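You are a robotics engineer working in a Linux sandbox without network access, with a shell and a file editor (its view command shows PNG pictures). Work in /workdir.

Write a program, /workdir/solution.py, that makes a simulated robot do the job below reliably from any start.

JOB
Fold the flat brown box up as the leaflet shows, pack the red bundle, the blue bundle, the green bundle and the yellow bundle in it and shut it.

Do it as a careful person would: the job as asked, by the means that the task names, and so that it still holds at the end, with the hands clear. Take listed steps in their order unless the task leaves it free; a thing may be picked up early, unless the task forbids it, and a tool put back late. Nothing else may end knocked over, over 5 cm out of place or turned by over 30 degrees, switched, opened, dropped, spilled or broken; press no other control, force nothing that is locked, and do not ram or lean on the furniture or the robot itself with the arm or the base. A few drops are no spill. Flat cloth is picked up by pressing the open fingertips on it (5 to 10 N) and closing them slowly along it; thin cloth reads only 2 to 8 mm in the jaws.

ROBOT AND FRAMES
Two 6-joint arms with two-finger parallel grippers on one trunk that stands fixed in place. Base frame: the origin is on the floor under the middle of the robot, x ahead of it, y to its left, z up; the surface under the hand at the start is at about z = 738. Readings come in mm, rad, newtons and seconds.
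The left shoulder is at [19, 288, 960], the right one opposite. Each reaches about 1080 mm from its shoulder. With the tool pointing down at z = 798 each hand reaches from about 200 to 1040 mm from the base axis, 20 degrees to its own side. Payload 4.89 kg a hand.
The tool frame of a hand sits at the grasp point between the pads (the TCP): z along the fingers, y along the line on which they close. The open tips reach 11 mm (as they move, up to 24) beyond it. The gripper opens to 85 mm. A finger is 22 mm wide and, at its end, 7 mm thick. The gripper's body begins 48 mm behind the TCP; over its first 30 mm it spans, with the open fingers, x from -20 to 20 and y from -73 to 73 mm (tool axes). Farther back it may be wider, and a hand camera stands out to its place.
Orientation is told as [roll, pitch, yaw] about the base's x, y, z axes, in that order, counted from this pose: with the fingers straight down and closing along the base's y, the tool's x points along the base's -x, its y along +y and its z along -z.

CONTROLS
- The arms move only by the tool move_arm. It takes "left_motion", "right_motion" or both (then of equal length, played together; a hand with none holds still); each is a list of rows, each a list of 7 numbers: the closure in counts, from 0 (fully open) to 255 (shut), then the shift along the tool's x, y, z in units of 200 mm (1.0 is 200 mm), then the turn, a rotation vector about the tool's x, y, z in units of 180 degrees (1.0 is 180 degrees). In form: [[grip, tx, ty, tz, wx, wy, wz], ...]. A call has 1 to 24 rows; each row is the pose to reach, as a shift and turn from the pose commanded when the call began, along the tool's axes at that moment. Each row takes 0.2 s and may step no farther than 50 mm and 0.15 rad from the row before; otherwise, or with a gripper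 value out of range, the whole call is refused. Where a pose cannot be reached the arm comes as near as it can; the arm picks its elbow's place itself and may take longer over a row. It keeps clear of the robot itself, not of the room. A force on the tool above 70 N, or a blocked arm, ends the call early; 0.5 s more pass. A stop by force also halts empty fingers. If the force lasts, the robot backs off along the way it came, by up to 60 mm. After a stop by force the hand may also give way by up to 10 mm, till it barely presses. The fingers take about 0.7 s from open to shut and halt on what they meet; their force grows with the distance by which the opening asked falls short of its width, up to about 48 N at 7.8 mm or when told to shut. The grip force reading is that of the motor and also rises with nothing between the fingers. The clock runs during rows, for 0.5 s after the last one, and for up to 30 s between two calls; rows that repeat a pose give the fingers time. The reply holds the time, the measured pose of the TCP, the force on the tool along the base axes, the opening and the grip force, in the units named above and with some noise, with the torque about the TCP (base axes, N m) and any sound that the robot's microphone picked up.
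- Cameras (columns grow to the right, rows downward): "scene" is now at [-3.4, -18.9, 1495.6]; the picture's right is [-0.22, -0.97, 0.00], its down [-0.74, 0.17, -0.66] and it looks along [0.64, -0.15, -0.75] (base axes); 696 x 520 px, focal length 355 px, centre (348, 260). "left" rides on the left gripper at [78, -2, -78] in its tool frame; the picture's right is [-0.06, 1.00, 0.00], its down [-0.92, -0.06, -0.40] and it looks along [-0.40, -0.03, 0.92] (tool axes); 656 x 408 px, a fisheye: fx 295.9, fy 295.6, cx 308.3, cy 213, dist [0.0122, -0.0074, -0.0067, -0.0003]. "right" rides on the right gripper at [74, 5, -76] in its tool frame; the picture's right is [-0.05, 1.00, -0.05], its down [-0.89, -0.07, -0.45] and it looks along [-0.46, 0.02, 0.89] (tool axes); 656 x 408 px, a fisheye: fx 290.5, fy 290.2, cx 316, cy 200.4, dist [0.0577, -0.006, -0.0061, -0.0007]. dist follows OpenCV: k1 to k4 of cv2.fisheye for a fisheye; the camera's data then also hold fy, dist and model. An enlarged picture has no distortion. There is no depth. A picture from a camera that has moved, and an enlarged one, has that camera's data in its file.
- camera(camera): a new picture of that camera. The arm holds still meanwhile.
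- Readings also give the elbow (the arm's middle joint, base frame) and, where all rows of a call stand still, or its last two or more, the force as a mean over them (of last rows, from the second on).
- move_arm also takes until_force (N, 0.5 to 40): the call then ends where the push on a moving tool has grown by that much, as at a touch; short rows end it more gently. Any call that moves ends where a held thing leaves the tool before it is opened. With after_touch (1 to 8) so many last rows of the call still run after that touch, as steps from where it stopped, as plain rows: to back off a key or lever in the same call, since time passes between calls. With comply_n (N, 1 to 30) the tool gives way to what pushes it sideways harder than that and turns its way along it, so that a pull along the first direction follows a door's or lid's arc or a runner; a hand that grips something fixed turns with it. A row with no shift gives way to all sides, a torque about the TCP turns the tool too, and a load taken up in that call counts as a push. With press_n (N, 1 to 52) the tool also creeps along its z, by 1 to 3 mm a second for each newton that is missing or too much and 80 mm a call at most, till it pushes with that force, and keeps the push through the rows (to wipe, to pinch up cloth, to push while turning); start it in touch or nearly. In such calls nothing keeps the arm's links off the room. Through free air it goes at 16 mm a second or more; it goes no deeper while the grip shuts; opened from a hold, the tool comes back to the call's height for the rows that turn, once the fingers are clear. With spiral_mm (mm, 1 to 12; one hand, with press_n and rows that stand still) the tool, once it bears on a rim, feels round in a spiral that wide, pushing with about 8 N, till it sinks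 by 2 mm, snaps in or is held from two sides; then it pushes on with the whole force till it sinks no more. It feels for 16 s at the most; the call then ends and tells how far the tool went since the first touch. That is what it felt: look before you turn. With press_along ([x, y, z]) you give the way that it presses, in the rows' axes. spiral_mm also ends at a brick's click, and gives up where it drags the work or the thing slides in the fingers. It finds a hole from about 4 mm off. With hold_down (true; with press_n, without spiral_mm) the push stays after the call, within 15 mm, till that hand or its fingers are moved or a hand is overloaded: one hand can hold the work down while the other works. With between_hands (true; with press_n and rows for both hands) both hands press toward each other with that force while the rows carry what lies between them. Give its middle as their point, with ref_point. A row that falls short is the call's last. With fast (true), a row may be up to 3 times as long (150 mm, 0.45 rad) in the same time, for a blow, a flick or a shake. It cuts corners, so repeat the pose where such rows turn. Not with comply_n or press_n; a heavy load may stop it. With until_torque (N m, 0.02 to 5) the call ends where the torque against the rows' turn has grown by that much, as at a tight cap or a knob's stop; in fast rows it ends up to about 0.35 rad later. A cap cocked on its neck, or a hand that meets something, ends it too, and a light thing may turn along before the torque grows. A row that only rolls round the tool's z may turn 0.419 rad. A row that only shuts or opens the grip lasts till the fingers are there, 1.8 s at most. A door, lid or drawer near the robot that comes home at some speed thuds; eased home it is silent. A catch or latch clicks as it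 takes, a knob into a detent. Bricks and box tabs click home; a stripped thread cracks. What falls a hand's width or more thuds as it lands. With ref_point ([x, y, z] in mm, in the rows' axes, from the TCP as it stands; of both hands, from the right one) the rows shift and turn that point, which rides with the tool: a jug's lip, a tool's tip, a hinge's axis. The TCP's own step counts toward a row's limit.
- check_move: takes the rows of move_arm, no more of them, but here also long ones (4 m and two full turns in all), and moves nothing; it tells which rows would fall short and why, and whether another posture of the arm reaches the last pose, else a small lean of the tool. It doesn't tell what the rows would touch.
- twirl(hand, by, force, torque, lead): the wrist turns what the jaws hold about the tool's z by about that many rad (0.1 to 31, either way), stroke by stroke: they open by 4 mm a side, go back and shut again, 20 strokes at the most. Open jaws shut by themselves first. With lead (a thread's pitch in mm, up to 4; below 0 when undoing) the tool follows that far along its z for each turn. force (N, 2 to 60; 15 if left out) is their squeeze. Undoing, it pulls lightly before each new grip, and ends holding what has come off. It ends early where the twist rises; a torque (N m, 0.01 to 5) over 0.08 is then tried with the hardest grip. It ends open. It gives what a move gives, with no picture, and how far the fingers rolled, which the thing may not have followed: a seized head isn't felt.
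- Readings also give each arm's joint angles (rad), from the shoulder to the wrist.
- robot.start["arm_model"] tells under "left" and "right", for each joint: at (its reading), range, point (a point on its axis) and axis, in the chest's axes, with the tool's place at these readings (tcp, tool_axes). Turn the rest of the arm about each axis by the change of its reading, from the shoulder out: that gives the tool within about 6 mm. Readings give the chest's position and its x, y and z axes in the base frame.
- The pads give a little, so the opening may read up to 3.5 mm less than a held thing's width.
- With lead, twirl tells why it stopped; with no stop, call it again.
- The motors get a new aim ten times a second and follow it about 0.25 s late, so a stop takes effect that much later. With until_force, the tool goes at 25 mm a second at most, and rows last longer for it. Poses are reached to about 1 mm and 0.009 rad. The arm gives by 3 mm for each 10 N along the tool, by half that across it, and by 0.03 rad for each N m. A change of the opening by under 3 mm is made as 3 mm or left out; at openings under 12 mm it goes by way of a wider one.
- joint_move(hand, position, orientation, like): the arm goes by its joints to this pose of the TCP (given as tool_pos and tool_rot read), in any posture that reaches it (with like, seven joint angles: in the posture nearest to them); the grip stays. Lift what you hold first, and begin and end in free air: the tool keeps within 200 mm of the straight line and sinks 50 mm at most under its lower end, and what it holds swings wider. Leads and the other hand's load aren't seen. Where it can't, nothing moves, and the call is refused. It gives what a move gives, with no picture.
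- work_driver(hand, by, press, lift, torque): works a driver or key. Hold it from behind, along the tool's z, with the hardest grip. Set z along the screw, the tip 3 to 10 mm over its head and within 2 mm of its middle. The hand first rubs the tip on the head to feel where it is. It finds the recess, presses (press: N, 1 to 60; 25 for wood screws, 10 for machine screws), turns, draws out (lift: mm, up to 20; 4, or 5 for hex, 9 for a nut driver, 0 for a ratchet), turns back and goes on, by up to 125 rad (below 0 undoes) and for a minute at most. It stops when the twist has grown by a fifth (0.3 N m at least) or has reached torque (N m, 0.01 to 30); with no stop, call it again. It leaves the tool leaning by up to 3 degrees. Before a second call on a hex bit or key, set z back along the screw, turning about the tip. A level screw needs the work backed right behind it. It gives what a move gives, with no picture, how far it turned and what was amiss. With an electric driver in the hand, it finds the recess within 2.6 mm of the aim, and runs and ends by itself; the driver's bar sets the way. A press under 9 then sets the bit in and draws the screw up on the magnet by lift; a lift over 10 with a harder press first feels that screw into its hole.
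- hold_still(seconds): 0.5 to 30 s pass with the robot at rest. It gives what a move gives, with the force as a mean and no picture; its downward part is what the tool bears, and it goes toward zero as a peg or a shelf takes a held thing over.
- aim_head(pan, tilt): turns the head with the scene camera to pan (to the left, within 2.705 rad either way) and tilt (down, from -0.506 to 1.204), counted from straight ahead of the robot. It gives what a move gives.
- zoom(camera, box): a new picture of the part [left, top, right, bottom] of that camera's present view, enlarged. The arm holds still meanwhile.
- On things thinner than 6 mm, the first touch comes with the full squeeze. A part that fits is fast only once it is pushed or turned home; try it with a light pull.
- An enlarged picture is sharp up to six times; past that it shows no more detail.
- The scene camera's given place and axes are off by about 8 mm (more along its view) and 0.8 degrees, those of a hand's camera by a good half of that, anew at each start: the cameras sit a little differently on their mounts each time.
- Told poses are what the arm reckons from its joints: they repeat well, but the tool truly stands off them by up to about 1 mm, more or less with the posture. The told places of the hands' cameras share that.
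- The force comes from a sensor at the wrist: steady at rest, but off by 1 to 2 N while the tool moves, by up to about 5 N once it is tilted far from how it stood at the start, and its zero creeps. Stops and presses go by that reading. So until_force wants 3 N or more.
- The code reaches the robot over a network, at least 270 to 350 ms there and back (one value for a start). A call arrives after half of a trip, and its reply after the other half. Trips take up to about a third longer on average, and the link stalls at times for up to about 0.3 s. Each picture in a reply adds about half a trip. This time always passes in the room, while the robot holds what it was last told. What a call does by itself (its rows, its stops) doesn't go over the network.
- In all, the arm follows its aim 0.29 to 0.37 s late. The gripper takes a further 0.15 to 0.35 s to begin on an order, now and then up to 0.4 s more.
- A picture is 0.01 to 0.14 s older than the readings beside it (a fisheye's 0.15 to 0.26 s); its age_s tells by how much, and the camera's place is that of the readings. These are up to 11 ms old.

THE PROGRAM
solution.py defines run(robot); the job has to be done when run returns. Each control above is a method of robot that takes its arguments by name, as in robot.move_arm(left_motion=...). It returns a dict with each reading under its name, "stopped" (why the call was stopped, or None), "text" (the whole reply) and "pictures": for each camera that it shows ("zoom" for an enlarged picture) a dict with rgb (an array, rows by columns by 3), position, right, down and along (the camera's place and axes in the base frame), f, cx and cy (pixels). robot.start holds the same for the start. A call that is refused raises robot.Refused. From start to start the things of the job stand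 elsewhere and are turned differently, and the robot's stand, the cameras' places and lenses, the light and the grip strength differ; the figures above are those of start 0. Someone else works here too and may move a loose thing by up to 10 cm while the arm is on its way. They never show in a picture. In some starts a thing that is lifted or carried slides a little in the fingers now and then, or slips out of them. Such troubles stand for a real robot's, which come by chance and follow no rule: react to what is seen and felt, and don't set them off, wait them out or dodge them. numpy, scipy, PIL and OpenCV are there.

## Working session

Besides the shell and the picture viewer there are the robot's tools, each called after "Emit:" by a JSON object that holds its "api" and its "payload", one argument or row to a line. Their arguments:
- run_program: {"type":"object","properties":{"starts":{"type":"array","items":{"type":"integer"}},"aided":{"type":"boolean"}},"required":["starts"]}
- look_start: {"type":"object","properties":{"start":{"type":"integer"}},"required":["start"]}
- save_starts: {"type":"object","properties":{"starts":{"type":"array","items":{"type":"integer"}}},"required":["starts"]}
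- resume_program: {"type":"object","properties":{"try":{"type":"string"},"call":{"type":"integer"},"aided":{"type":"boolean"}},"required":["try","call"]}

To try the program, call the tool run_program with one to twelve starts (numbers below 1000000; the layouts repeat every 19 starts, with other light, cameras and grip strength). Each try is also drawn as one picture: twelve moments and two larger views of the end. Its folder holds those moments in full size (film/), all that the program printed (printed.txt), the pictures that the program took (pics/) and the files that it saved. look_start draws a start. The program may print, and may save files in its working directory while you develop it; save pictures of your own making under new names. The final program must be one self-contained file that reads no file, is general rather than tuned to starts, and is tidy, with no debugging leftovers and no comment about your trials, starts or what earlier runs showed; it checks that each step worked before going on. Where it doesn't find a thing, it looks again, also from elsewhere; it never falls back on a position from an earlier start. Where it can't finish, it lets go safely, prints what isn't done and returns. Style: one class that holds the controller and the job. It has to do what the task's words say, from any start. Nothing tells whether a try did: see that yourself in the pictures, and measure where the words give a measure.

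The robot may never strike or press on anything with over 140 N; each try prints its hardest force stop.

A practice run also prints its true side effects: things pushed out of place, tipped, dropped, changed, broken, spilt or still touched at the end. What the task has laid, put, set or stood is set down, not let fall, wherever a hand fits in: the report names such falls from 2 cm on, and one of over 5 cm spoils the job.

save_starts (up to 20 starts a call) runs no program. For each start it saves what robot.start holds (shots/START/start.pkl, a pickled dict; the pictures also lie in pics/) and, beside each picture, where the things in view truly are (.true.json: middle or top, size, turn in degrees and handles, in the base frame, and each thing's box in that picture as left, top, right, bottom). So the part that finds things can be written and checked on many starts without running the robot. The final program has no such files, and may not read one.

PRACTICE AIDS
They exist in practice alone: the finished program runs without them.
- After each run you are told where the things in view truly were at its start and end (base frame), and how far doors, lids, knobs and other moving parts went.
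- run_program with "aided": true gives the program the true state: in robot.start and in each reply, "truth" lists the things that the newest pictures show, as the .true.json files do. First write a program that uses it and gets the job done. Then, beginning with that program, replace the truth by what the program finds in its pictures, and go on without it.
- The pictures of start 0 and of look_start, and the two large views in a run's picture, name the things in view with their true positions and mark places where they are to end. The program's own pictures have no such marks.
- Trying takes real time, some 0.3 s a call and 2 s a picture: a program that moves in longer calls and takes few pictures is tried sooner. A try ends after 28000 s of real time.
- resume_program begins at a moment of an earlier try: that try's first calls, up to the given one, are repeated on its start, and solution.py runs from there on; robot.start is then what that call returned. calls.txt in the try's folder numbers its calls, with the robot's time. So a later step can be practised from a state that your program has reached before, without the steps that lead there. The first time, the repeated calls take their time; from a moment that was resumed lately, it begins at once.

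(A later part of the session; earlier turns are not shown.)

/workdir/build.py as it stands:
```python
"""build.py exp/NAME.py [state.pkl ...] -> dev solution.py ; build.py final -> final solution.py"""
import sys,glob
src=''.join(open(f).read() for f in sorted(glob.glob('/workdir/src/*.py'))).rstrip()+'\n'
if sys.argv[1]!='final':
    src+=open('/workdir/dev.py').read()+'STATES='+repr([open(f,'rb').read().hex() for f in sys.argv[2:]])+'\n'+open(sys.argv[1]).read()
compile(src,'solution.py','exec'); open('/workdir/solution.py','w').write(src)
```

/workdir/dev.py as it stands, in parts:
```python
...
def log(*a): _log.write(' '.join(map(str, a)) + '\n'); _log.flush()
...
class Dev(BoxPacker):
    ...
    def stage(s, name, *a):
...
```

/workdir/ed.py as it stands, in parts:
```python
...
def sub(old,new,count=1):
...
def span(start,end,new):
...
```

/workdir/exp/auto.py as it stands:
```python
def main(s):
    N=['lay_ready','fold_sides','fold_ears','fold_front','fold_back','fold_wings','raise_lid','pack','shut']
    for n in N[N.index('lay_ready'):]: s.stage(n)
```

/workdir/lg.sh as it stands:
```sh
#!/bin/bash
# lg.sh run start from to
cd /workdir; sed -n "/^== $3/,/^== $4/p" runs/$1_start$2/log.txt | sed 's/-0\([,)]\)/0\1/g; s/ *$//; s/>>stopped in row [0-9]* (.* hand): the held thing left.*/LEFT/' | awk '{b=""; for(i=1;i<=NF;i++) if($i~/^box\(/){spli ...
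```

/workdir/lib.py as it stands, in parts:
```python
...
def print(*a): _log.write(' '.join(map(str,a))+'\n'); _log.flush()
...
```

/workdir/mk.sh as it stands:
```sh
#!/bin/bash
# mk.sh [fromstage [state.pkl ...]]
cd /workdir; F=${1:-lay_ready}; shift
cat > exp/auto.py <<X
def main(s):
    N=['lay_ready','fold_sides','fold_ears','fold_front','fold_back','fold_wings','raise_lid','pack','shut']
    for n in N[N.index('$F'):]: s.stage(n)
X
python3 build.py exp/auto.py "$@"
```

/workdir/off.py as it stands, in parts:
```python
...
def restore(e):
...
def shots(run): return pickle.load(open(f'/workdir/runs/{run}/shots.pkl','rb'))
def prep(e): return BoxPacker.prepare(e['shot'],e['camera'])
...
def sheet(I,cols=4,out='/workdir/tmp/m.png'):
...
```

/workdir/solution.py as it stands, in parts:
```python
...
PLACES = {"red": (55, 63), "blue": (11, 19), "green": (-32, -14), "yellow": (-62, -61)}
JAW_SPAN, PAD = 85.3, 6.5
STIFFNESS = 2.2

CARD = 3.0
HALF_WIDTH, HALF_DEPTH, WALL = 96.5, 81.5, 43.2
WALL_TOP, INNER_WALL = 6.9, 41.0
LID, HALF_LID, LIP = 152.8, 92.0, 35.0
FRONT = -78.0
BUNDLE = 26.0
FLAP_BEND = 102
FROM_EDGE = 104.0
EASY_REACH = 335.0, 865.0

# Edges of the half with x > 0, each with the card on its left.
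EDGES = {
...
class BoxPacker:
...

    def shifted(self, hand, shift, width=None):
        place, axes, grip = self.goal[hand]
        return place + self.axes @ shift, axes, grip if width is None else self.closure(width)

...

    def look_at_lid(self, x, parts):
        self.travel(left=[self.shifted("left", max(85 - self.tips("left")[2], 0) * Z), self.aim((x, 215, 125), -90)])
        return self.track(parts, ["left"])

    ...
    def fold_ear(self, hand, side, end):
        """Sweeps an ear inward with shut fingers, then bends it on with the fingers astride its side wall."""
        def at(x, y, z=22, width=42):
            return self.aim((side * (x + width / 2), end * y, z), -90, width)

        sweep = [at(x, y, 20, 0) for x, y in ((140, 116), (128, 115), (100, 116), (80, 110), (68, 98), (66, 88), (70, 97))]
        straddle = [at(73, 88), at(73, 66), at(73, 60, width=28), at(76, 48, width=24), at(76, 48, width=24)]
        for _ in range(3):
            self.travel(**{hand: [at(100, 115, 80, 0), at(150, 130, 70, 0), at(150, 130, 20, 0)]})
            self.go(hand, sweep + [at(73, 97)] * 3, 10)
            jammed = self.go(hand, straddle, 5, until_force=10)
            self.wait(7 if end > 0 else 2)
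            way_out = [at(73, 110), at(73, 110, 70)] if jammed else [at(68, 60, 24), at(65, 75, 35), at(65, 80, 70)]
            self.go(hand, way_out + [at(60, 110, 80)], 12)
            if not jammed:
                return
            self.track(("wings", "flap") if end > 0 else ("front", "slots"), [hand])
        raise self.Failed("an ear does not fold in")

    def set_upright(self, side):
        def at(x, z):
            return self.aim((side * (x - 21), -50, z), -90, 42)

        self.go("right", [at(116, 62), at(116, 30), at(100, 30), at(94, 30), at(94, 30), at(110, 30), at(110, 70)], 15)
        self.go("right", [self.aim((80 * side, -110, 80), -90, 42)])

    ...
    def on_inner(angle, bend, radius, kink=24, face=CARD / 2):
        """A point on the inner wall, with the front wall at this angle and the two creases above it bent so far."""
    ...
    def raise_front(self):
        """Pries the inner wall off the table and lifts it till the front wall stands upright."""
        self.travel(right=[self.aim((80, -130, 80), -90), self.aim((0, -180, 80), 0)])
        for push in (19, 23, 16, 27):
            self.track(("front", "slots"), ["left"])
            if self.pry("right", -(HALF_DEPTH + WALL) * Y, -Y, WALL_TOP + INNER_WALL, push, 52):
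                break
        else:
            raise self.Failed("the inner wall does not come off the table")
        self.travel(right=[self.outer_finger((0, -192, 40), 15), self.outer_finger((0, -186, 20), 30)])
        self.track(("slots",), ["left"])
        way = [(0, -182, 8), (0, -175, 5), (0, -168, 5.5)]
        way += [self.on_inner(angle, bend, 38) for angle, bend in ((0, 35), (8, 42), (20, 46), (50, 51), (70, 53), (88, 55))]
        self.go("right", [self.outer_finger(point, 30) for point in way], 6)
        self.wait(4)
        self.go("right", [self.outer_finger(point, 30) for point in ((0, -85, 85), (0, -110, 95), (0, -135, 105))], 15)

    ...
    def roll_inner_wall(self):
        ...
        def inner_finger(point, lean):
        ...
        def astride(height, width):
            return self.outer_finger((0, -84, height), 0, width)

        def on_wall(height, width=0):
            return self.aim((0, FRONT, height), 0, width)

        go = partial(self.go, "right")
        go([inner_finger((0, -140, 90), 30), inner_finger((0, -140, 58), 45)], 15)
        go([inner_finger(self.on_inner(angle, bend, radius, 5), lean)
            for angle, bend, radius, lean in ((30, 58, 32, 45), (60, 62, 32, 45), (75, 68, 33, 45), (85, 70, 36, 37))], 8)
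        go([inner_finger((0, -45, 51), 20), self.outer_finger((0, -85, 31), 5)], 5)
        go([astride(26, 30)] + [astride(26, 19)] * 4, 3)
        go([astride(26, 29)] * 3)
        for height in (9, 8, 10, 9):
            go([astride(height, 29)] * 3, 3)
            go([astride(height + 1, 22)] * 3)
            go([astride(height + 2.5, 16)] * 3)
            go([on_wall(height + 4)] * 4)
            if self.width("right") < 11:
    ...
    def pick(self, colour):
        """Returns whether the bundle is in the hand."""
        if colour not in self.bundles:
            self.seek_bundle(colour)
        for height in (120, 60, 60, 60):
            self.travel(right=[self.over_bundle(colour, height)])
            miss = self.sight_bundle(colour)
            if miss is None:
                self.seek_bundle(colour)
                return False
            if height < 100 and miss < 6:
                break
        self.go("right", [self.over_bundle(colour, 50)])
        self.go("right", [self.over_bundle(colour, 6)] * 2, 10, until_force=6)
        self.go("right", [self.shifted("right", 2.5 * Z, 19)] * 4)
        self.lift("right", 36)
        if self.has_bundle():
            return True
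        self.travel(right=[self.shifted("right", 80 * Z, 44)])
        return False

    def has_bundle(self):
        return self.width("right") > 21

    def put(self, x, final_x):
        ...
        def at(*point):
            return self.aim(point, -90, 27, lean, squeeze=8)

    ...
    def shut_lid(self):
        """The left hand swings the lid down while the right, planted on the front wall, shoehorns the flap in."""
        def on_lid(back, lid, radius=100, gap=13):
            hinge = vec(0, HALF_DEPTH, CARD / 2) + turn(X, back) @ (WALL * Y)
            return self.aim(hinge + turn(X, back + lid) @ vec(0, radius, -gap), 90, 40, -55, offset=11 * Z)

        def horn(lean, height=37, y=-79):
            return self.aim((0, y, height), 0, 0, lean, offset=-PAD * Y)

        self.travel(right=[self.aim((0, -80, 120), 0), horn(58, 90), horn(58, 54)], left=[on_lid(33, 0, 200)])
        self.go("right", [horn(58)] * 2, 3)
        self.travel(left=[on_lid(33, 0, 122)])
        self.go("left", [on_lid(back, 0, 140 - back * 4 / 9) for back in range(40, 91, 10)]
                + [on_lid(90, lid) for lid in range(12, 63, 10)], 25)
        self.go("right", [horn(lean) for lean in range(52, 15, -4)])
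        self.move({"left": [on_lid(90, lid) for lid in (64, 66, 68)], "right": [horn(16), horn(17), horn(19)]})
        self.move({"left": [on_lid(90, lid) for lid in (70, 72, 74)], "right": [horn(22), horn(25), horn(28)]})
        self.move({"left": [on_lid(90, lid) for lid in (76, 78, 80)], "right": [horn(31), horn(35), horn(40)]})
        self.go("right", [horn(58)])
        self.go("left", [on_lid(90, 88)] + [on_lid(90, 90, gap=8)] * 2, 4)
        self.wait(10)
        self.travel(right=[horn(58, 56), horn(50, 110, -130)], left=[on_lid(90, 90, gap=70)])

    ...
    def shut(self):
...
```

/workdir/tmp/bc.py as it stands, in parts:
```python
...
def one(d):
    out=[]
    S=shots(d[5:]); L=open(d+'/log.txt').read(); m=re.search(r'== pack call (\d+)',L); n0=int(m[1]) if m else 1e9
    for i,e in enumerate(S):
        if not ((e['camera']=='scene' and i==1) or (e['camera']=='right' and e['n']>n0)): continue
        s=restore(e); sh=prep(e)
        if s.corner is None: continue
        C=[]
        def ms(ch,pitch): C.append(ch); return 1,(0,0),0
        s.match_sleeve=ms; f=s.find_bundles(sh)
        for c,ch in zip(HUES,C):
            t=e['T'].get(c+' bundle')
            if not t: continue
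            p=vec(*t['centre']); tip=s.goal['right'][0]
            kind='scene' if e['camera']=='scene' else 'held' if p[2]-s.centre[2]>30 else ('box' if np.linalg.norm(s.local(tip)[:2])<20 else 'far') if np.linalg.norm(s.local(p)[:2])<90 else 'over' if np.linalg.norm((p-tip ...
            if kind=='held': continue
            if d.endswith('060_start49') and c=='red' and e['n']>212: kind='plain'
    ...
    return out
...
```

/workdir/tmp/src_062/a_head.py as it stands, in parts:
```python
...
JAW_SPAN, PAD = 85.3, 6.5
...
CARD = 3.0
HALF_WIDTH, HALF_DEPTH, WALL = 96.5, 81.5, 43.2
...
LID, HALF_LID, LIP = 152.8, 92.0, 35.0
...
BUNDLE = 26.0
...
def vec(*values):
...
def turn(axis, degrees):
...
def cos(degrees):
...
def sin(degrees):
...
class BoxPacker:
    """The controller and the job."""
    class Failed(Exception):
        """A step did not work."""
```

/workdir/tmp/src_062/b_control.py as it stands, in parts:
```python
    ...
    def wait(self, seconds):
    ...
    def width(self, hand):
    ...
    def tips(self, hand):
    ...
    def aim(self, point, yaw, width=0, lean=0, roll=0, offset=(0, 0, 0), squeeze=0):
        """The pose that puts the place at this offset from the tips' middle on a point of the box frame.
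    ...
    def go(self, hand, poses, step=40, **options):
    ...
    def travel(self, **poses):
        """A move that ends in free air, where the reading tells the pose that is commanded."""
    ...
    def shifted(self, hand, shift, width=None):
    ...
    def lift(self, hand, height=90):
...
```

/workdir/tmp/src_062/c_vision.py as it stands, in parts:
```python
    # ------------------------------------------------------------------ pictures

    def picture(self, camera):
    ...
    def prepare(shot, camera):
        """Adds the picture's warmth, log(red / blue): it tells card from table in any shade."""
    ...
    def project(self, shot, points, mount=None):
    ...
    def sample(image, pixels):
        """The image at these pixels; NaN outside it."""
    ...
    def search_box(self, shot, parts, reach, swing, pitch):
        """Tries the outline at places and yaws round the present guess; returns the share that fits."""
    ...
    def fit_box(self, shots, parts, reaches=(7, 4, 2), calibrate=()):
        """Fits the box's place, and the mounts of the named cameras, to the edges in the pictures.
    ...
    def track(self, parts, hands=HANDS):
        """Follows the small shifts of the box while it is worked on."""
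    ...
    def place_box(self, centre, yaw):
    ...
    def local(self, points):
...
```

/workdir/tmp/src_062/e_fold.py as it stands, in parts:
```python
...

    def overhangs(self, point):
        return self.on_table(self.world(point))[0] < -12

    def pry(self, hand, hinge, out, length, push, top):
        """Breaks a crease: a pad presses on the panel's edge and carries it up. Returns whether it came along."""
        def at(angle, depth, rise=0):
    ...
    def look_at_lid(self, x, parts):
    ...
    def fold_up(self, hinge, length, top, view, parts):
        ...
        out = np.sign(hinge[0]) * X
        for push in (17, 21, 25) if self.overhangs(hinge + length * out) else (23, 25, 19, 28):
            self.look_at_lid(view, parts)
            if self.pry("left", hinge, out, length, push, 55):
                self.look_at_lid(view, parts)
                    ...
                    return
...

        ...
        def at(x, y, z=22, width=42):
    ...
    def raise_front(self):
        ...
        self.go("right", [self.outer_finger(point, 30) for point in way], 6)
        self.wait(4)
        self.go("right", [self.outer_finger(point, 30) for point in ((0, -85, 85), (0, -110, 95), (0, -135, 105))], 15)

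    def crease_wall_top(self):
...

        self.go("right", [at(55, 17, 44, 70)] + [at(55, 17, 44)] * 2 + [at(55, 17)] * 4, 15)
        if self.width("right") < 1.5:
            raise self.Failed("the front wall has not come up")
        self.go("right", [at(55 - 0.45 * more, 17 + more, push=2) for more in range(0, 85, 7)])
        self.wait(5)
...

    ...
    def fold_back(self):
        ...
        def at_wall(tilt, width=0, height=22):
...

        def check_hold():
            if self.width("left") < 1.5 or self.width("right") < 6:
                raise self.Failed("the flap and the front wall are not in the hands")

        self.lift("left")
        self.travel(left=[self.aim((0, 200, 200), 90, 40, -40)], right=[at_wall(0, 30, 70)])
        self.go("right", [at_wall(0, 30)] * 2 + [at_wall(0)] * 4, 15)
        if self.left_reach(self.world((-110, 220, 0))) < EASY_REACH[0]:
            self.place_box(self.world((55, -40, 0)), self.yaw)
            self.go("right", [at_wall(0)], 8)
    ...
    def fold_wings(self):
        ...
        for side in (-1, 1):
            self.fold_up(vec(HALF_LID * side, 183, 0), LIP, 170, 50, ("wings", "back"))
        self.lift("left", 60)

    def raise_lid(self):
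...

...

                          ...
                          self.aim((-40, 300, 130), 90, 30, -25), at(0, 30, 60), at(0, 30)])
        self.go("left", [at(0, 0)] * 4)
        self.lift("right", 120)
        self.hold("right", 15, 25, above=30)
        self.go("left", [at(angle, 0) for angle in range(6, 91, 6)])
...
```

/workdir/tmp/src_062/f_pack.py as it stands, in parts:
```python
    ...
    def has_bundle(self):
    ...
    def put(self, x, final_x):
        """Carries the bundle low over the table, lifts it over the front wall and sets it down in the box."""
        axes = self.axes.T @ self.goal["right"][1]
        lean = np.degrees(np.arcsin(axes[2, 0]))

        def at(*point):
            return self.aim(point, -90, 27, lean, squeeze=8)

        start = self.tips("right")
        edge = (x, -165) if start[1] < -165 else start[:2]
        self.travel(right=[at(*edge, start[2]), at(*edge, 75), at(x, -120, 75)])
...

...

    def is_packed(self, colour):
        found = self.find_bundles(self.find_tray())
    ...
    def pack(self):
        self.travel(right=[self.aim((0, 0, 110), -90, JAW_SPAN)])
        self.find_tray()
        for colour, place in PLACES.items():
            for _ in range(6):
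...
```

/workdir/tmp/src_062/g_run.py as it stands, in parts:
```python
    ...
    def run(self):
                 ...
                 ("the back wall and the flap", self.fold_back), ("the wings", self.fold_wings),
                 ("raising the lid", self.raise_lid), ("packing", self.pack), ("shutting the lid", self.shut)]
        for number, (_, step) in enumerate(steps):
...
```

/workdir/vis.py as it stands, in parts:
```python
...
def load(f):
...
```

```bash
cd /workdir && cat > tmp/x.py <<'EOF'
from off import *
import collections
C=collections.defaultdict(list)
for d in sorted(glob.glob('runs/05[459]_start*')+glob.glob('runs/06[02]_start*')):
    S=shots(d[5:]); L=open(d+'/log.txt').read()
    t=[(e['n'],e['true']) for e in S if e['true'] and e['n']<=21]
    mv=[(b[0],np.round(np.linalg.norm(b[1][0]-a[1][0]))) for a,b in zip(t,t[1:]) if np.linalg.norm(b[1][0]-a[1][0])>5]
    m=re.search(r'== pack call (\d+)',L); n0=int(m[1]) if m else 1e9
    bm=[(b['n'],k[0],round(np.linalg.norm(np.subtract(a['T'][k]['centre'],b['T'][k]['centre'])))) for a,b in zip(S,S[1:]) for k in a['T'] if np.linalg.norm(np.subtract(a['T'][k]['centre'],b['T'][k]['centre']))>4 and (b['n']<n0 or abs(b['T'][k]['centre'][2]-a['T'][k]['centre'][2])<2 and np.linalg.norm(restore(b).local(vec(*b['T'][k]['centre'])))>100)]
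    if mv or bm: print(d,mv,bm,n0)
    if int(d[5:8])>=60:
        st=None;k=0
        for l in L.split('\n'):
            if l.startswith('=='): st=l.split()[1]
            m=re.match(r"  fit (\[.*?\]) (\[.*?\])",l)
            if m: C[st,m[1]].append(sum(eval(m[2])))
for k,v in C.items(): print(k,sorted(v)[:10],max(v))
EOF
./py tmp/x.py; ./lg.sh 054 46 lay_ready fold_sides 130 | head -12
```

```text
runs/054_start38 [(13, np.float64(5.0))] [] 1000000000.0
runs/054_start39 [(13, np.float64(87.0))] [] 1000000000.0
runs/054_start42 [(13, np.float64(91.0))] [] 1000000000.0
runs/054_start44 [(12, np.float64(66.0)), (21, np.float64(7.0))] [] 192
runs/054_start45 [(13, np.float64(79.0))] [] 1000000000.0
runs/054_start46 [(13, np.float64(77.0))] [(13, 'r', 4)] 183
runs/055_start39 [] [(343, 'y', 93)] 289
runs/055_start41 [] [(107, 'y', 17)] 1000000000.0
runs/059_start47 [] [(221, 'b', 73)] 192
runs/059_start54 [] [(27, 'b', 5)] 196
runs/060_start49 [] [(214, 'r', 73)] 201
runs/060_start55 [] [(230, 'g', 100)] 192
runs/060_start56 [] [(244, 'g', 67)] 199
runs/062_start54 [] [(28, 'b', 7)] 200
runs/062_start57 [] [(250, 'g', 102)] 205
('lay_ready', "['s']") [246, 246, 260, 261, 315, 330, 343, 346, 346, 350] 350
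('lay_ready', "['l', 'l', 'l', 'r', 'r', 'r']") [1279, 1280, 1292, 1294, 1529, 1574, 1625, 1649, 1706, 1709] 1875
('lay_ready', "['l']") [136, 141, 142, 142, 143, 143, 144, 148, 149, 149] 158
('fold_sides', "['l']") [78, 78, 88, 88, 89, 91, 91, 93, 93, 94] 110
('fold_ears', "['l']") [97, 100, 102, 102, 103, 104, 105, 105, 105, 105] 110
('fold_ears', "['l', 'r']") [107, 131, 131, 149, 151, 153, 154, 155, 158, 161] 194
('fold_front', "['l']") [26, 27, 29, 29, 33, 34, 34, 34, 35, 36] 96
('fold_wings', "['l']") [49, 50, 51, 51, 52, 53, 53, 53, 54, 54] 100
('pack', "['r']") [40, 41, 43, 47, 47, 50, 52, 52, 53, 54] 107
== lay_ready call 0 t 0.0
1 l(-111,330,401)F(0,0,0)w85 r(-110,-290,400)F(0,0,1)w85 box(-83.2,-52.8,10.0)+4.5
search 0.96 box(16.5,-5.7,10.0)+1.5
fit ['s'] [344] box(13.7,-7.1,10.0)-0.2
bundles r(14,11)+1 b(5,19)-0 g(17,-1)-1 y(-3,28)-0
5 l(0,60,29)F(0,0,0)w80 
6 l(0,60,13)F(0,0,1)w80  touch
7 l(0,60,12)F(-2,0,11)w80 
8 l(23,35,13)F(0,0,2)w79 red(-5,-278,24) box(38.1,-31.9,10.0)+1.4 LEFT
9 l(2,58,12)F(2,-2,10)w80 box(15.7,-11.7,10.0)+0.0
10 l(0,59,99)F(0,0,-1)w79 
11 l(47,318,391)F(0,0,0)w85 r(42,-301,392)F(0,-1,1)w85 
```

```bash
cd /workdir && ./lg.sh 060 55 pack shut 130 | awk '$1>=224 && $1<=236 {p=1} $1>236 && $1~/^[0-9]/{p=0} p'; echo; ./lg.sh 062 57 pack shut 130 | awk '$1>=222 && $1<=256 && $1~/^[0-9]/ {p=1} $1>256 && $1~/^[0-9]/{p=0} p'; echo;  ./lg.sh 059 47 pack shut 130 | grep -E "^ ?2(1[0-9]|2[0-2]) "
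```

```text
224 r(19,4,10)F(0,0,0)w32 
225 r(0,0,110)F(1,0,0)w85 
fit ['r'] [95] box(-0.7,1.7,-0.4)+0.4
bundles r(-2,1)+2 b(-1,0)+2 y(-1,3)-21
227 r(219,-479,114)F(0,0,0)w44 
bundles g(3,1)-0
229 r(230,-478,60)F(0,0,1)w44 green(191,-416,12) 
bundles g(0,1)-0
231 r(176,-397,60)F(1,-1,0)w44 
bundles g(2,1)+3 y(0,-3)-0
233 r(175,-397,51)F(0,0,1)w44 
234 r(175,-396,6)F(0,0,1)w44 
235 r(175,-397,7)F(0,0,0)w26 
236 r(175,-397,43)F(0,-1,0)w26 green(176,-397,48) 

222 r(-1,0,109)F(1,1,0)w85 
fit ['r'] [85] box(-0.8,0.8,-0.3)+0.1
bundles r(0,0)+1
224 r(-17,-545,122)F(0,1,0)w44 
bundles b(0,0)+0 y(0,0)+1
226 r(-17,-552,62)F(1,1,0)w44 
bundles b(0,0)+0 y(0,0)+1
228 r(-17,-551,52)F(0,1,0)w44 
229 r(-17,-551,8)F(1,1,0)w44 
230 r(-17,-552,9)F(1,1,0)w30 
231 r(-18,-552,45)F(1,1,-1)w30 blue(-17,-551,49) 
232 r(13,-120,74)F(0,0,0)w30 blue(13,-121,78) 
fit ['r'] [66] box(-0.4,0.4,-0.3)-0.1
234 r(10,4,66)F(1,1,0)w30 blue(11,5,70) 
235 r(11,4,14)F(1,1,1)w30 blue(11,5,18)  touch
236 r(18,4,15)F(0,1,0)w30 blue(18,4,19) 
237 r(18,4,16)F(0,1,0)w37 blue(18,4,16) 
238 r(-1,-1,110)F(1,1,0)w85 
fit ['r'] [90] box(-0.8,0.9,-0.3)+0.2
bundles r(0,-1)+1 b(0,-1)+0
240 r(194,-264,118)F(0,1,0)w44 
bundles g(1,0)+1 y(0,-1)+1
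242 r(199,-273,60)F(1,1,0)w44 
bundles g(1,0)+1 y(0,0)-2
244 r(199,-272,50)F(1,1,1)w44 
245 r(199,-272,6)F(1,0,1)w44 
246 r(199,-273,7)F(0,1,0)w28 
247 r(199,-273,43)F(0,1,0)w28 green(199,-273,49) 
248 r(8,-184,43)F(1,1,0)w19 green(106,-230,13)  LEFT
249 r(-32,-120,75)F(1,1,0)w19 
fit ['r'] [76] box(-0.6,0.2,-0.3)-0.2
251 r(-31,5,65)F(0,1,0)w19 
252 r(-31,4,66)F(1,1,1)w26 
253 r(0,0,109)F(1,0,1)w85 
fit ['r'] [84] box(-0.7,1.1,-0.3)+0.1
bundles r(0,0)+1 b(-1,1)+0 g(0,1)-2
255 r(104,-231,120)F(1,1,0)w44 
bundles g(0,-1)-2

211 r(249,-410,109)F(0,1,0)w44 
213 r(245,-406,60)F(0,0,0)w44 
215 r(245,-405,50)F(0,0,1)w44 blue(229,-467,13) 
216 r(246,-405,6)F(0,0,0)w44 blue(226,-478,13) 
217 r(246,-406,6)F(0,0,0)w20 
218 r(246,-405,42)F(0,1,0)w20 
219 r(246,-405,124)F(0,1,0)w44 
220 r(245,-406,120)F(0,0,0)w44 
222 r(227,-476,60)F(0,1,0)w44 
```

```bash
cd /workdir && cat > tmp/x.py <<'EOF'
from off import *
import json
I=[]
for n in range(0,38):
    st=pickle.load(open(f'shots/{n}/start.pkl','rb')); T={}
    for f in glob.glob(f'shots/{n}/pics/*.true.json'): T.update({t['name']:t for t in json.load(open(f))['things']})
    if 'leaflet' not in T: continue
    t=T['leaflet']; s=BoxPacker.__new__(BoxPacker); s.mounts={c:np.zeros(6) for c in ('left','right','scene')}
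    A=turn(Z,t['yaw']); u,v=np.meshgrid(np.linspace(-1,1,250),np.linspace(1,-1,190))
    P=vec(*t['centre'])+(u[...,None]*210*A[:,0]+v[...,None]*(88*A[:,1]+132*Z))
    sh=BoxPacker.prepare(st['pictures']['scene'],'scene'); im=np.nan_to_num(s.sample(np.float32(sh['rgb']),s.project(sh,P)))
    I.append(((im.min(2)>70).mean(),n,cv2.putText(np.uint8(im[...,::-1]).copy(),str(n),(200,18),0,.6,(0,0,255),2)))
I.sort(key=lambda x:-x[0]); sheet([i[2] for i in I[:15]],5)
EOF
./py tmp/x.py
```

```text
(no output)
```

View /workdir/tmp/m.png

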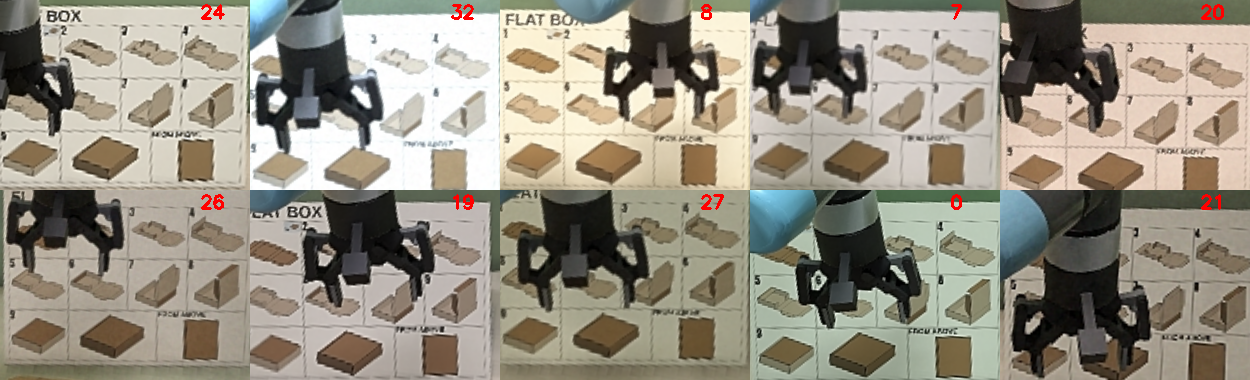

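```bash
cd /workdir && cat > tmp/e.py <<'EOF'
from ed import *
sub("LIP, 170, 50,","LIP, 167, 50,")
sub('''            self.look_at_lid(view, parts)
            if self.pry(''','''            if self.look_at_lid(view, parts) < 25:
                raise self.Failed("the box is no longer where it was laid")
            if self.pry(''')
sub('''        self.go("left", [at(0, 0)] * 4)
''','''        self.go("left", [at(0, 0)] * 4)
        self.check_card("left", "the lid's wing")
''')
sub('''        self.wait(4)
        self.go("left", [at(angle, 0) for angle in range(84''','''        self.wait(4)
        self.check_card("left", "the lid's wing")
        self.go("left", [at(angle, 0) for angle in range(84''')
sub('''        if self.width("right") < 1.5:
            raise self.Failed("the front wall has not come up")
''','''        self.check_card("right", "the inner wall")
''')
span('''        def check_hold():''','''        self.lift("left")
        self.travel(left=[self.aim((0, 200, 200)''','')
sub('''        check_hold()
        angles''','''        self.check_card("left", "the flap")
        angles''')
sub('''        check_hold()
''','''        self.check_card("left", "the flap")
''')
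sub('''[at_wall(0)] * 4, 15)
''','''[at_wall(0)] * 4, 15)
        self.check_card("right", "the front wall")
''')
sub('''    def overhangs(''','''    def check_card(self, hand, panel):
        if self.width(hand) < CARD / 2:
            raise self.Failed(f"{panel} is not in the {hand} hand")

    def overhangs(''')
span('''        start = self.tips("right")
        edge''','''    def is_packed''','''        start, source = self.tips("right"), self.goal["right"]
        edge = (x, -165) if start[1] < -165 else start[:2]
        way = [at(*edge, start[2]), at(*edge, 75), at(x, -120, 75)]
        self.travel(right=way)
        self.find_tray()
        self.go("right", [at(x, 4, 75), at(x, 4, 66)])
        if self.has_bundle():
            self.go("right", [at(x, 4, 5)] * 2, 10, until_force=7)
            if self.tips("right")[2] < BUNDLE:
                self.go("right", [self.shifted("right", vec(final_x - x, 0, 1))] * 2, 6)
            else:
                self.travel(right=[at(x, 4, 75), *way[::-1], source])
                self.go("right", [self.shifted("right", -40 * Z)] * 2, 10, until_force=5)
        self.go("right", [self.shifted("right", 0 * Z, self.width("right") + 7)] * 4)
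        self.travel(right=[self.shifted("right", 60 * Z), self.aim((0, 0, 110), -90, JAW_SPAN)])

    def find_tray(self):
        """Finds the open box in a picture from the right hand, and returns the picture."""
        shot = self.picture("right")
        for _ in range(2):
            if self.fit_box([shot], ("tray",), (14, 7, 3))[0] > 25:
                return shot
            self.search_box(shot, ("tray",), (110, 110), 21, 5)
        raise self.Failed("the open box is not to be seen")

''')
sub('''        """Carries the bundle low over the table, lifts it over the front wall and sets it down in the box."""
''','''        """Carries the bundle low over the table, lifts it over the front wall and sets it down in the box.

        If it catches on something above the box's floor, it is set back where it came from.
        """
''')
sub('''("packing", self.pack), ("shutting the lid", self.shut)]''','''("packing", self.pack), ("shutting the lid", self.shut),
                 ("taking the hands clear", self.park)]''')
EOF
./py tmp/e.py; sed -i "s/'pack','shut'\]/'pack','shut','park']/" mk.sh; cat > tmp/x.py <<'EOF'
from off import *
rng=np.random.default_rng(0); out=[]
for d in sorted(glob.glob('runs/062_start*')):
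    S=shots(d[5:]); L=open(d+'/log.txt').read(); n0=int(re.search(r'== pack call (\d+)',L)[1])
    for e in S:
        if e['n']<=n0 or e['camera']!='right': continue
        s=restore(e); tip=s.local(s.goal['right'][0])
        if abs(tip[0])>70 or tip[1]<-135: continue
        sh=prep(e); s.fit_box([sh],('tray',),(14,7,3)); c,y=s.centre.copy(),s.yaw
        a=rng.uniform(0,360); r=rng.uniform(25,100); s.place_box(c+r*vec(cos(a),sin(a),0),y+rng.uniform(-15,15))
        n1=s.fit_box([sh],('tray',),(14,7,3))[0]; q=s.search_box(sh,('tray',),(110,110),21,5); n2=s.fit_box([sh],('tray',),(14,7,3))[0]
        out.append((tip[1]<-60,n1,n2,np.linalg.norm(s.centre-c)))
o=np.array(out)
for k in (0,1):
    p=o[o[:,0]==k]; print(len(p),'n1',sorted(p[:,1].astype(int).tolist())[::-1][:14],'ok',(p[:,3]<5).sum(),'bad',p[p[:,3]>=5][:,2:].round().tolist())
EOF
./py tmp/x.py
```

```text
41 n1 [64, 55, 41, 41, 39, 32, 32, 29, 28, 22, 19, 17, 17, 17] ok 41 bad []
33 n1 [46, 34, 31, 26, 26, 26, 24, 23, 22, 19, 18, 17, 15, 14] ok 28 bad [[48.0, 9.0], [40.0, 5.0], [16.0, 34.0], [31.0, 21.0], [32.0, 212.0]]
```

```bash
cd /workdir && cat > tmp/e.py <<'EOF'
from ed import *
sub('''        self.travel(right=way)
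        self.find_tray()
''','''        self.travel(right=way)
        self.track(("tray",), ["right"])
''')
span('''        self.travel(right=[self.shifted("right", 60 * Z), self.aim((0, 0, 110), -90, JAW_SPAN)])''','''    def is_packed''','''        self.lift("right", 60)

    def find_tray(self):
        """Finds the open box in a picture from above, and returns the picture."""
        for _ in range(3):
            self.travel(right=[self.aim((0, 0, 110), -90, JAW_SPAN)])
            shot = self.picture("right")
            if self.fit_box([shot], ("tray",), (14, 7, 3))[0] > 45:
                return shot
            self.search_box(shot, ("tray",), (110, 110), 21, 5)
        raise self.Failed("the open box is not to be seen")

''')
sub('''        self.travel(right=[self.aim((0, 0, 110), -90, JAW_SPAN)])
        self.find_tray()
''','''        self.find_tray()
''')
EOF
./py tmp/e.py; grep -h -A1 -E "^ [0-9]+ r\(-?[0-9],-?[0-9],1(09|10|11)\).*w85" runs/0[56]*_start*/log.txt | grep fit | grep -oE "\[[0-9]+\]" | tr -d '[]' | sort -n | head -12 | tr '\n' ' '
cat > exp/q1.py <<'EOF'
def main(s):
    ob=s.over_bundle; n={'red':[0,38],'blue':[0,-36],'green':[0,20]}
    def over(colour,height,width=44):
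        p,a,g=ob(colour,height,width)
        if height in (50,6) and colour in n and n[colour][0]<2:
            n[colour][0]+=1; p=p+a[:,0]*n[colour][1]
        return p,a,g
    s.over_bundle=over
    for k in ('pack','shut','park'): s.stage(k)
EOF
grep "== pack" runs/062_start62/log.txt; python3 build.py exp/q1.py runs/062_start62/state_195.pkl
```

```text
52 59 70 71 72 72 72 72 72 73 73 73 == pack call 195 t 534.0
```

Emit:
{"api": "resume_program", "payload": {
  "try": "062_start62",
  "call": 195,
  "aided": true
}}

```text
start 62: the program ran to its end; ended at 770 s after 127 calls; force stops 1, the hardest at 70 N; side effects: flat box roll is still touched; flat box flap is still touched; picture: runs/063_start62/film.png
truly, at the start (base frame, mm): flat brown box middle [625.0, 21.0, 732.0], turned 8.0 degrees; red bundle middle [653.0, -384.0, 742.0], turned 166.0 degrees; flat brown box inside top [625.0, 23.0, 733.0], turned 8.0 degrees; blue bundle middle [521.0, -325.0, 742.0], turned 164.0 degrees; green bundle middle [636.0, -217.0, 742.0], turned -110.0 degrees; yellow bundle middle [752.0, -313.0, 742.0], turned -8.0 degrees; flat brown box left back ear middle [494.0, 106.0, 732.0], turned to 0.0 degrees (shut 90.0, open 0.0); flat brown box back wall middle [610.0, 123.0, 732.0], turned to -0.0 degrees (shut 90.0, open 0.0); flat brown box left side middle [508.0, 5.0, 732.0], turned to 0.0 degrees (shut 90.0, open 0.0); flat brown box left lid wing middle [489.0, 208.0, 732.0], turned to 0.0 degrees (shut 90.0, open 0.0); flat brown box lid middle [597.0, 221.0, 732.0], turned to 0.0 degrees (shut 90.0, open 0.0); flat brown box right back ear middle [727.0, 139.0, 732.0], turned to 0.0 degrees (shut 90.0, open 0.0); flat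 brown box right lid wing middle [704.0, 238.0, 732.0], turned to 0.0 degrees (shut 90.0, open 0.0); flat brown box right side middle [742.0, 38.0, 732.0], turned to 0.0 degrees (shut 90.0, open 0.0); flat brown box lid flap middle [584.0, 313.0, 732.0], turned to 0.0 degrees (shut 90.0, open 0.0); flat brown box front wall middle [639.0, -81.0, 732.0], turned to -0.0 degrees (shut 90.0, open 0.0)
truly, at the end (base frame, mm): flat brown box middle [570.0, 24.0, 732.0], turned -3.0 degrees; red bundle middle [636.0, 24.0, 745.0], turned 178.0 degrees; flat brown box inside top [570.0, 26.0, 733.0], turned -3.0 degrees; blue bundle middle [604.0, 27.0, 745.0], turned 178.0 degrees; green bundle middle [560.0, 28.0, 745.0], turned 177.0 degrees; yellow bundle middle [513.0, 31.0, 745.0], turned -3.0 degrees; flat brown box wall top middle [566.0, -55.0, 775.0], turned to 87.4 degrees (shut 90.0, open 0.0); flat brown box lid flap middle [582.0, 266.0, 842.0], turned to 77.6 degrees (shut 90.0, open 0.0); flat brown box front wall middle [566.0, -58.0, 753.0], turned to 89.4 degrees (shut 90.0, open 0.0); flat brown box inner wall middle [566.0, -51.0, 754.0], turned to 91.6 degrees (shut 90.0, open 0.0); flat brown box right front ear middle [636.0, -58.0, 754.0], turned to 89.5 degrees (shut 90.0, open 0.0); flat brown box left front ear middle [497.0, -51.0, 753.0], turned to 89.5 degrees (shut 90.0, open 0.0); flat brown box lid middle [579.0, 210.0, 782.0], turned to 27.7 degrees (shut 90.0, open 0.0); flat brown box right lid wing middle [669.0, 199.0, 797.0], turned to 95.9 degrees (shut 90.0, open 0.0); flat brown box right side middle [667.0, 19.0, 753.0], turned to 89.2 degrees (shut 90.0, open 0.0); flat brown box left lid wing middle [488.0, 208.0, 797.0],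 turned to 93.8 degrees (shut 90.0, open 0.0)
truly, parts that move: flat brown box left back ear turns from 90 (shut) to 0 (open) degrees: 0 at the start, -44.2 to 153.9 on the way, 91.2 at the end; flat brown box back wall turns from 90 (shut) to 0 (open) degrees: -0 at the start, -0 to 86.2 on the way, 26 at the end; flat brown box left side turns from 90 (shut) to 0 (open) degrees: 0 at the start, -0.2 to 150.4 on the way, 89.9 at the end; flat brown box left lid wing turns from 90 (shut) to 0 (open) degrees: 0 at the start, 0 to 165.5 on the way, 93.8 at the end; flat brown box lid turns from 90 (shut) to 0 (open) degrees: 0 at the start, -0.6 to 32.4 on the way, 27.7 at the end; flat brown box right back ear turns from 90 (shut) to 0 (open) degrees: 0 at the start, -26 to 153.9 on the way, 90.4 at the end; flat brown box right lid wing turns from 90 (shut) to 0 (open) degrees: 0 at the start, 0 to 161.6 on the way, 95.9 at the end; flat brown box right side turns from 90 (shut) to 0 (open) degrees: 0 at the start, 0 to 145.3 on the way, 89.2 at the end
```

```bash
cd /workdir && ./lg.sh 063 62 pack END 170 | grep -vE "^(bundles|fit)" | sed -n '1,32p;85,140p'; cat runs/063_start62/log.txt | grep -E "fit|bundles" | tail -4
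```

```text
== pack call 195 t 534.0
196 r(0,0,110)F(1,0,0)w85 box(-3.6,-3.1,0.0)-2.2
198 r(97,-419,128)F(0,1,1)w44 
200 r(101,-408,60)F(0,0,1)w44 
202 r(109,-370,50)F(1,0,1)w44 
203 r(109,-370,6)F(1,0,1)w44 
204 r(109,-370,6)F(0,0,1)w21 
205 r(109,-371,43)F(0,1,0)w21 red(102,-409,49) 
206 r(54,-119,75)F(0,0,1)w21 red(54,-158,81) 
208 r(55,4,65)F(1,0,0)w21 red(55,-35,71) 
209 r(56,4,44)F(0,1,0)w21 red(55,-35,55)  touch
210 r(111,-371,39)F(0,1,0)w21 red(104,-410,49) 
211 r(111,-371,6)F(1,1,1)w21 red(104,-410,16)  touch
212 r(111,-371,6)F(1,1,0)w28 red(104,-409,12) 
213 r(111,-371,67)F(0,0,0)w28 
214 r(0,0,110)F(0,0,0)w85 
216 r(60,-220,229)F(0,1,0)w85 
218 r(99,-408,120)F(0,1,1)w44 
220 r(102,-407,60)F(0,1,1)w44 
222 r(103,-407,50)F(1,0,1)w44 
223 r(102,-407,6)F(1,1,1)w44 
224 r(102,-408,6)F(0,1,1)w26 
225 r(102,-408,43)F(0,1,0)w26 red(102,-408,49) 
226 r(55,-120,77)F(0,0,0)w26 red(55,-121,83) 
228 r(55,4,66)F(1,0,1)w26 red(56,3,72) 
229 r(56,4,9)F(1,1,2)w26 red(56,3,16)  touch
230 r(64,3,10)F(0,1,0)w26 red(64,3,16) 
231 r(64,3,11)F(0,1,0)w32 
232 r(64,4,71)F(1,1,0)w32 
233 r(0,0,109)F(1,0,1)w85 
235 r(-38,-367,128)F(1,1,0)w44 
237 r(-33,-355,60)F(1,0,1)w44 
307 r(198,-333,50)F(0,1,1)w44 
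308 r(198,-332,6)F(1,0,1)w44 
309 r(198,-333,6)F(1,1,0)w26 
310 r(198,-333,43)F(2,1,0)w26 yellow(198,-333,49) 
311 r(-64,-122,74)F(0,0,0)w26 yellow(-64,-122,81) 
313 r(-62,4,66)F(1,0,0)w26 yellow(-62,3,72) 
314 r(-61,5,9)F(1,1,1)w26 yellow(-61,4,15)  touch
315 r(-60,5,10)F(1,1,0)w26 
316 r(-60,5,11)F(1,0,0)w32 
317 r(-60,5,71)F(1,0,0)w32 
318 r(0,0,110)F(1,1,0)w85 
== shut call 319 t 759.8
320 l(0,283,116)F(-1,2,0)w40 r(0,-75,60)F(0,-1,3)w0 
321 r(0,-75,49)F(-3,0,20)w0 
322 l(2,247,93)F(-2,7,3)w40 red(64,-3,15) blue(32,-1,15) green(-12,-2,15) yellow(-59,-2,15) flap=78 lid=28 box(-1.7,-6.2,0.0)+0.1 >>stopped in row 3 (left hand): the forc
EXC id(33, 0, 122)])
~~~~~~~~~~~^^^^^^^^^^^^^^^^^^^^^^^^^^^
File "solution.py", line 180, in travel
self.move({hand: way + way[-1:] for hand, way in poses.items()})
~~~~~~~~~^^^^^^^^^^^^^^^^^^^^^^^^^^^^^^^^^^^^^^^^^^^^^^^^^^^^^^^
File "solution.py", line 169, in move
raise self.Failed(stopped)
<run_path>.BoxPacker.Failed: stopped in row 3 (left hand): the force on the tool passed its limit at 70 N (the readings are from after the stop); the commanded pose is no

END call 322 t 770.0 {'fs': 90, 'fbe': 91, 'ffe': 90, 'ns': 89, 'nbe': 91, 'nfe': 90, 'iw': 93, 'top': 86, 'fw': 90, 'flap': 78, 'lid': 28, 'bw': 26, 'nwing': 93, 'fwing'
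  bundles y(1,-0)+1
  fit ['r'] [52]  box(-3.0,-0.4,0.0)+0.0
  fit ['r'] [73]  box(-2.5,0.5,0.0)+0.2
  bundles r(-0,0)+1 b(1,-0)+1 g(1,1)+2 y(-0,0)-1
```

```bash
cd /workdir && cat > tmp/x.py <<'EOF'
from off import *
for d in sorted(glob.glob('runs/059_start*')+glob.glob('runs/06[023]_start*')):
    L=open(d+'/log.txt').read(); o=[]
    for st in ('pack','shut'):
        m=re.search(rf'== {st} call (\d+)',L)
        if m:
            a=pickle.load(open(f'{d}/state_{m[1]}.pkl','rb'))['ang']; b,l=a['bw'],a['lid']
            p=vec(0,HALF_DEPTH,1.5)+turn(X,b)@(WALL*Y)+turn(X,b+l)@(LID*Y); o.append((b,l,a['flap'],p[1:].round()))
    if o: print(d[5:],*o)
EOF
./py tmp/x.py;  ./lg.sh 062 62 raise_lid pack 170;  ./lg.sh 062 62 shut END 170 | head -6; ./lg.sh 063 62 pack shut 170 | grep -E "bw=|lid="
```

```text
059_start47 (36, 6, 59, array([230., 129.])) (36, 6, 59, array([230., 129.]))
059_start48 (38, 5, 59, array([227., 132.])) (38, 5, 59, array([227., 132.]))
059_start50 (39, 7, 59, array([221., 139.])) (39, 7, 59, array([221., 139.]))
059_start52 (38, 6, 59, array([225., 134.])) (38, 6, 59, array([225., 134.]))
059_start54 (42, 0, 59, array([227., 133.]))
060_start49 (39, 8, 59, array([219., 140.]))
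060_start55 (38, 4, 59, array([229., 130.])) (38, 8, 59, array([222., 138.]))
060_start56 (33, 7, 59, array([235., 123.])) (33, 7, 59, array([235., 123.]))
060_start61 (40, 4, 59, array([225., 135.])) (40, 8, 59, array([217., 143.]))
062_start49 (33, 8, 59, array([233., 125.])) (33, 8, 59, array([233., 125.]))
062_start51 (38, 3, 59, array([231., 128.])) (38, 6, 59, array([225., 134.]))
062_start53 (42, 1, 59, array([225., 135.])) (42, 5, 59, array([218., 142.]))
062_start54 (41, 0, 59, array([229., 130.])) (41, 3, 59, array([224., 136.]))
062_start57 (38, 3, 59, array([231., 128.])) (38, 6, 59, array([225., 134.]))
062_start60 (41, 0, 59, array([229., 130.])) (41, 4, 59, array([222., 138.]))
062_start62 (37, 5, 59, array([230., 130.])) (37, 5, 59, array([230., 130.]))
062_start64 (31, 12, 59, array([230., 128.])) (31, 8, 59, array([237., 120.]))
063_start62 (37, 5, 59, array([230., 130.])) (26, 5, 59, array([251.,  99.]))
== raise_lid call 181 t 494.0
182 l(-30,300,132)F(0,1,0)w30 box(1.9,1.4,2.0)+1.0t6
183 l(-90,225,16)F(-1,2,0)w30 box(1.9,1.4,2.0)+1.0t6
184 l(-93,225,16)F(-11,3,1)w3 nwing=93 box(1.9,1.4,2.0)+1.0t6
185 r(-1,170,102)F(0,0,2)w40 box(-4.6,-2.7,2.0)-1.8t6 LEFT
186 r(0,168,130)F(0,1,1)w40 box(-4.9,-2.7,2.0)-1.8t6
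187 r(0,15,110)F(0,0,2)w40 box(-4.7,-2.4,2.0)-1.8t7
188 r(0,15,39)F(0,0,2)w40 box(-5.0,-2.4,2.0)-1.8t7
189 r(0,15,10)F(0,0,3)w40 bw=-0  touch
190 r(0,15,10)F(-4,-1,25)w41 
191 l(-91,68,146)F(-9,1,3)w3 bw=86 lid=5 box(-3.2,-2.9,0.0)-2.1
192 l(-91,68,146)F(-7,1,2)w3 
193 l(-89,114,156)F(1,-1,0)w30 bw=37 
194 l(0,301,261)F(0,2,0)w40 
195 r(0,16,121)F(0,0,2)w40 
== pack call 195 t 534.0
== shut call 261 t 656.9
262 l(0,283,117)F(-1,3,0)w40 r(0,-76,59)F(0,-1,3)w0 box(-2.7,0.5,0.0)+0.1
263 r(0,-75,49)F(-3,0,20)w0 
264 l(0,218,74)F(-1,3,0)w40 
265 l(1,-9,97)F(-1,4,1)w40 lid=63 bw=91 
266 r(0,-74,47)F(-2,-5,19)w0 lid=71 flap=87 bw=84 
246 r(11,4,11)F(0,0,1)w26 blue(11,38,17) bw=26  touch
```

```bash
cd /workdir && cat > tmp/e.py <<'EOF'
from ed import *
sub('''        self.travel(right=[self.aim((0, -80, 120), 0), horn(58, 90), horn(58, 54)], left=[on_lid(33, 0, 200)])
''','''        self.travel(left=[on_lid(33, 0, 200), on_lid(24, 0, 168)],
                    right=[self.aim((0, -80, 120), 0), horn(58, 90), horn(58, 54)])
''')
sub("self.travel(left=[on_lid(33, 0, 122)])","self.travel(left=[on_lid(26, 0, 122)])")
sub("2.5 * Z, 19)","2.5 * Z, 16)")
sub("27, lean, squeeze=8)","BUNDLE, lean, squeeze=10)")
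sub('self.width("right") > 21','self.width("right") > 19')
sub('''        sweep = [at(x, y, 20, 0) for x, y in ((140, 116), (128, 115), (100, 116), (80, 110), (68, 98), (66, 88), (70, 97))]
''','''        sweep = [at(x, y, 20, 0)
                 for x, y in ((140, 116), (128, 115), (100, 116), (80, 110), (68, 98), (66, 88), (70, 97))]
''')
sub('''        way += [self.on_inner(angle, bend, 38) for angle, bend in ((0, 35)''','''        way += [self.on_inner(angle, bend, 38)
                for angle, bend in ((0, 35)''')
sub('''JAW_SPAN, PAD = 85.3, 6.5
STIFFNESS = 2.2

CARD = 3.0
''','''JAW_SPAN, PAD = 85.3, 6.5
# Newtons for each mm that the arm gives sideways.
STIFFNESS = 2.2
# The distances from its shoulder at which the left hand works freely on the table.
EASY_REACH = 335.0, 865.0
# The box's middle is laid this far from the table's edge.
FROM_EDGE = 104.0

# The sizes of the box's panels and of a bundle.
CARD = 3.0
''')
sub('''FRONT = -78.0
BUNDLE = 26.0
FLAP_BEND = 102
FROM_EDGE = 104.0
EASY_REACH = 335.0, 865.0
''','''BUNDLE = 26.0
# The y of the finished front wall's middle.
FRONT = -78.0
# The flap is bent only so far: it then springs against the front wall and keeps the lid shut.
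FLAP_BEND = 102
''')
sub('''    def shifted(self, hand, shift, width=None):
''','''    def shifted(self, hand, shift, width=None):
        """The commanded pose, shifted along the box's axes."""
''')
sub('''    def look_at_lid(self, x, parts):
''','''    def look_at_lid(self, x, parts):
        """Follows the box with the left hand's camera. Returns how many edge points agree."""
''')
sub('''    def set_upright(self, side):
''','''    def set_upright(self, side):
        """Pushes a side wall back upright, as folding its ears draws it outward."""
''')
EOF
./py tmp/e.py; python3 build.py final; awk 'length>120{print FILENAME": "FNR": "length}' solution.py; python3 -m pyflakes solution.py 2>&1 | head; wc -l solution.py; grep -n -B2 "# ------" solution.py | head -60; cp -r src tmp/src_064
```

```text
solution.py: 680: 122
python3.13: No module named pyflakes
954 solution.py
87-        self.clicks = 0
88-
89:    # ------------------------------------------------------------------ arms
--
217-        self.travel(**ways)
218-
219:    # ------------------------------------------------------------------ pictures
--
265-        return middle + xs[:, None, None] * X + ys[None, :, None] * Y
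266-
267:    # ------------------------------------------------------------------ finding the box
--
358-        return (points - self.centre) @ self.axes
359-
360:    # ------------------------------------------------------------------ finding the table and the bundles
--
425-        return found
426-
427:    # ------------------------------------------------------------------ laying the flat box ready
--
507-                    return
508-        raise self.Failed("the flat box does not come to lie where it can be folded")
509:    # ------------------------------------------------------------------ folding
--
772-
773-
774:    # ------------------------------------------------------------------ packing
--
879-                raise self.Failed(f"the {colour} bundle is not in the box")
880-
881:    # ------------------------------------------------------------------ shutting
--
922-        raise self.Failed("the lid does not stay shut")
923-
924:    # ------------------------------------------------------------------ the job
```

```bash
cd /workdir && sed -n 680p solution.py; sed -i "s|^src=''.join(open(f).read() for f|src=''.join(open(f).read().strip('\\\\n')+'\\\\n\\\\n' for f|" build.py && cat > tmp/e.py <<'EOF'
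from ed import *
sub('''        go([inner_finger(self.on_inner(angle, bend, radius, 5), lean)
            for angle, bend, radius, lean in ((30, 58, 32, 45), (60, 62, 32, 45), (75, 68, 33, 45), (85, 70, 36, 37))], 8)
''','''        arc = ((30, 58, 32, 45), (60, 62, 32, 45), (75, 68, 33, 45), (85, 70, 36, 37))
        go([inner_finger(self.on_inner(angle, bend, radius, 5), lean) for angle, bend, radius, lean in arc], 8)
''')
EOF
./py tmp/e.py; python3 build.py final; awk 'length>120{print FNR": "length}' solution.py; grep -n -B2 -E "# -+ (folding|packing)" solution.py; tail -5 solution.py; grep -nE "truth|open\(|pickle" solution.py; cp solution.py tmp/final_064.py
```

```text
            for angle, bend, radius, lean in ((30, 58, 32, 45), (60, 62, 32, 45), (75, 68, 33, 45), (85, 70, 36, 37))], 8)
508-        raise self.Failed("the flat box does not come to lie where it can be folded")
509-
510:    # ------------------------------------------------------------------ folding
--
772-        self.lift("right", 120)
773-
774:    # ------------------------------------------------------------------ packing
        print("The box is folded, packed and shut.")


def run(robot):
    BoxPacker(robot).run()
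```

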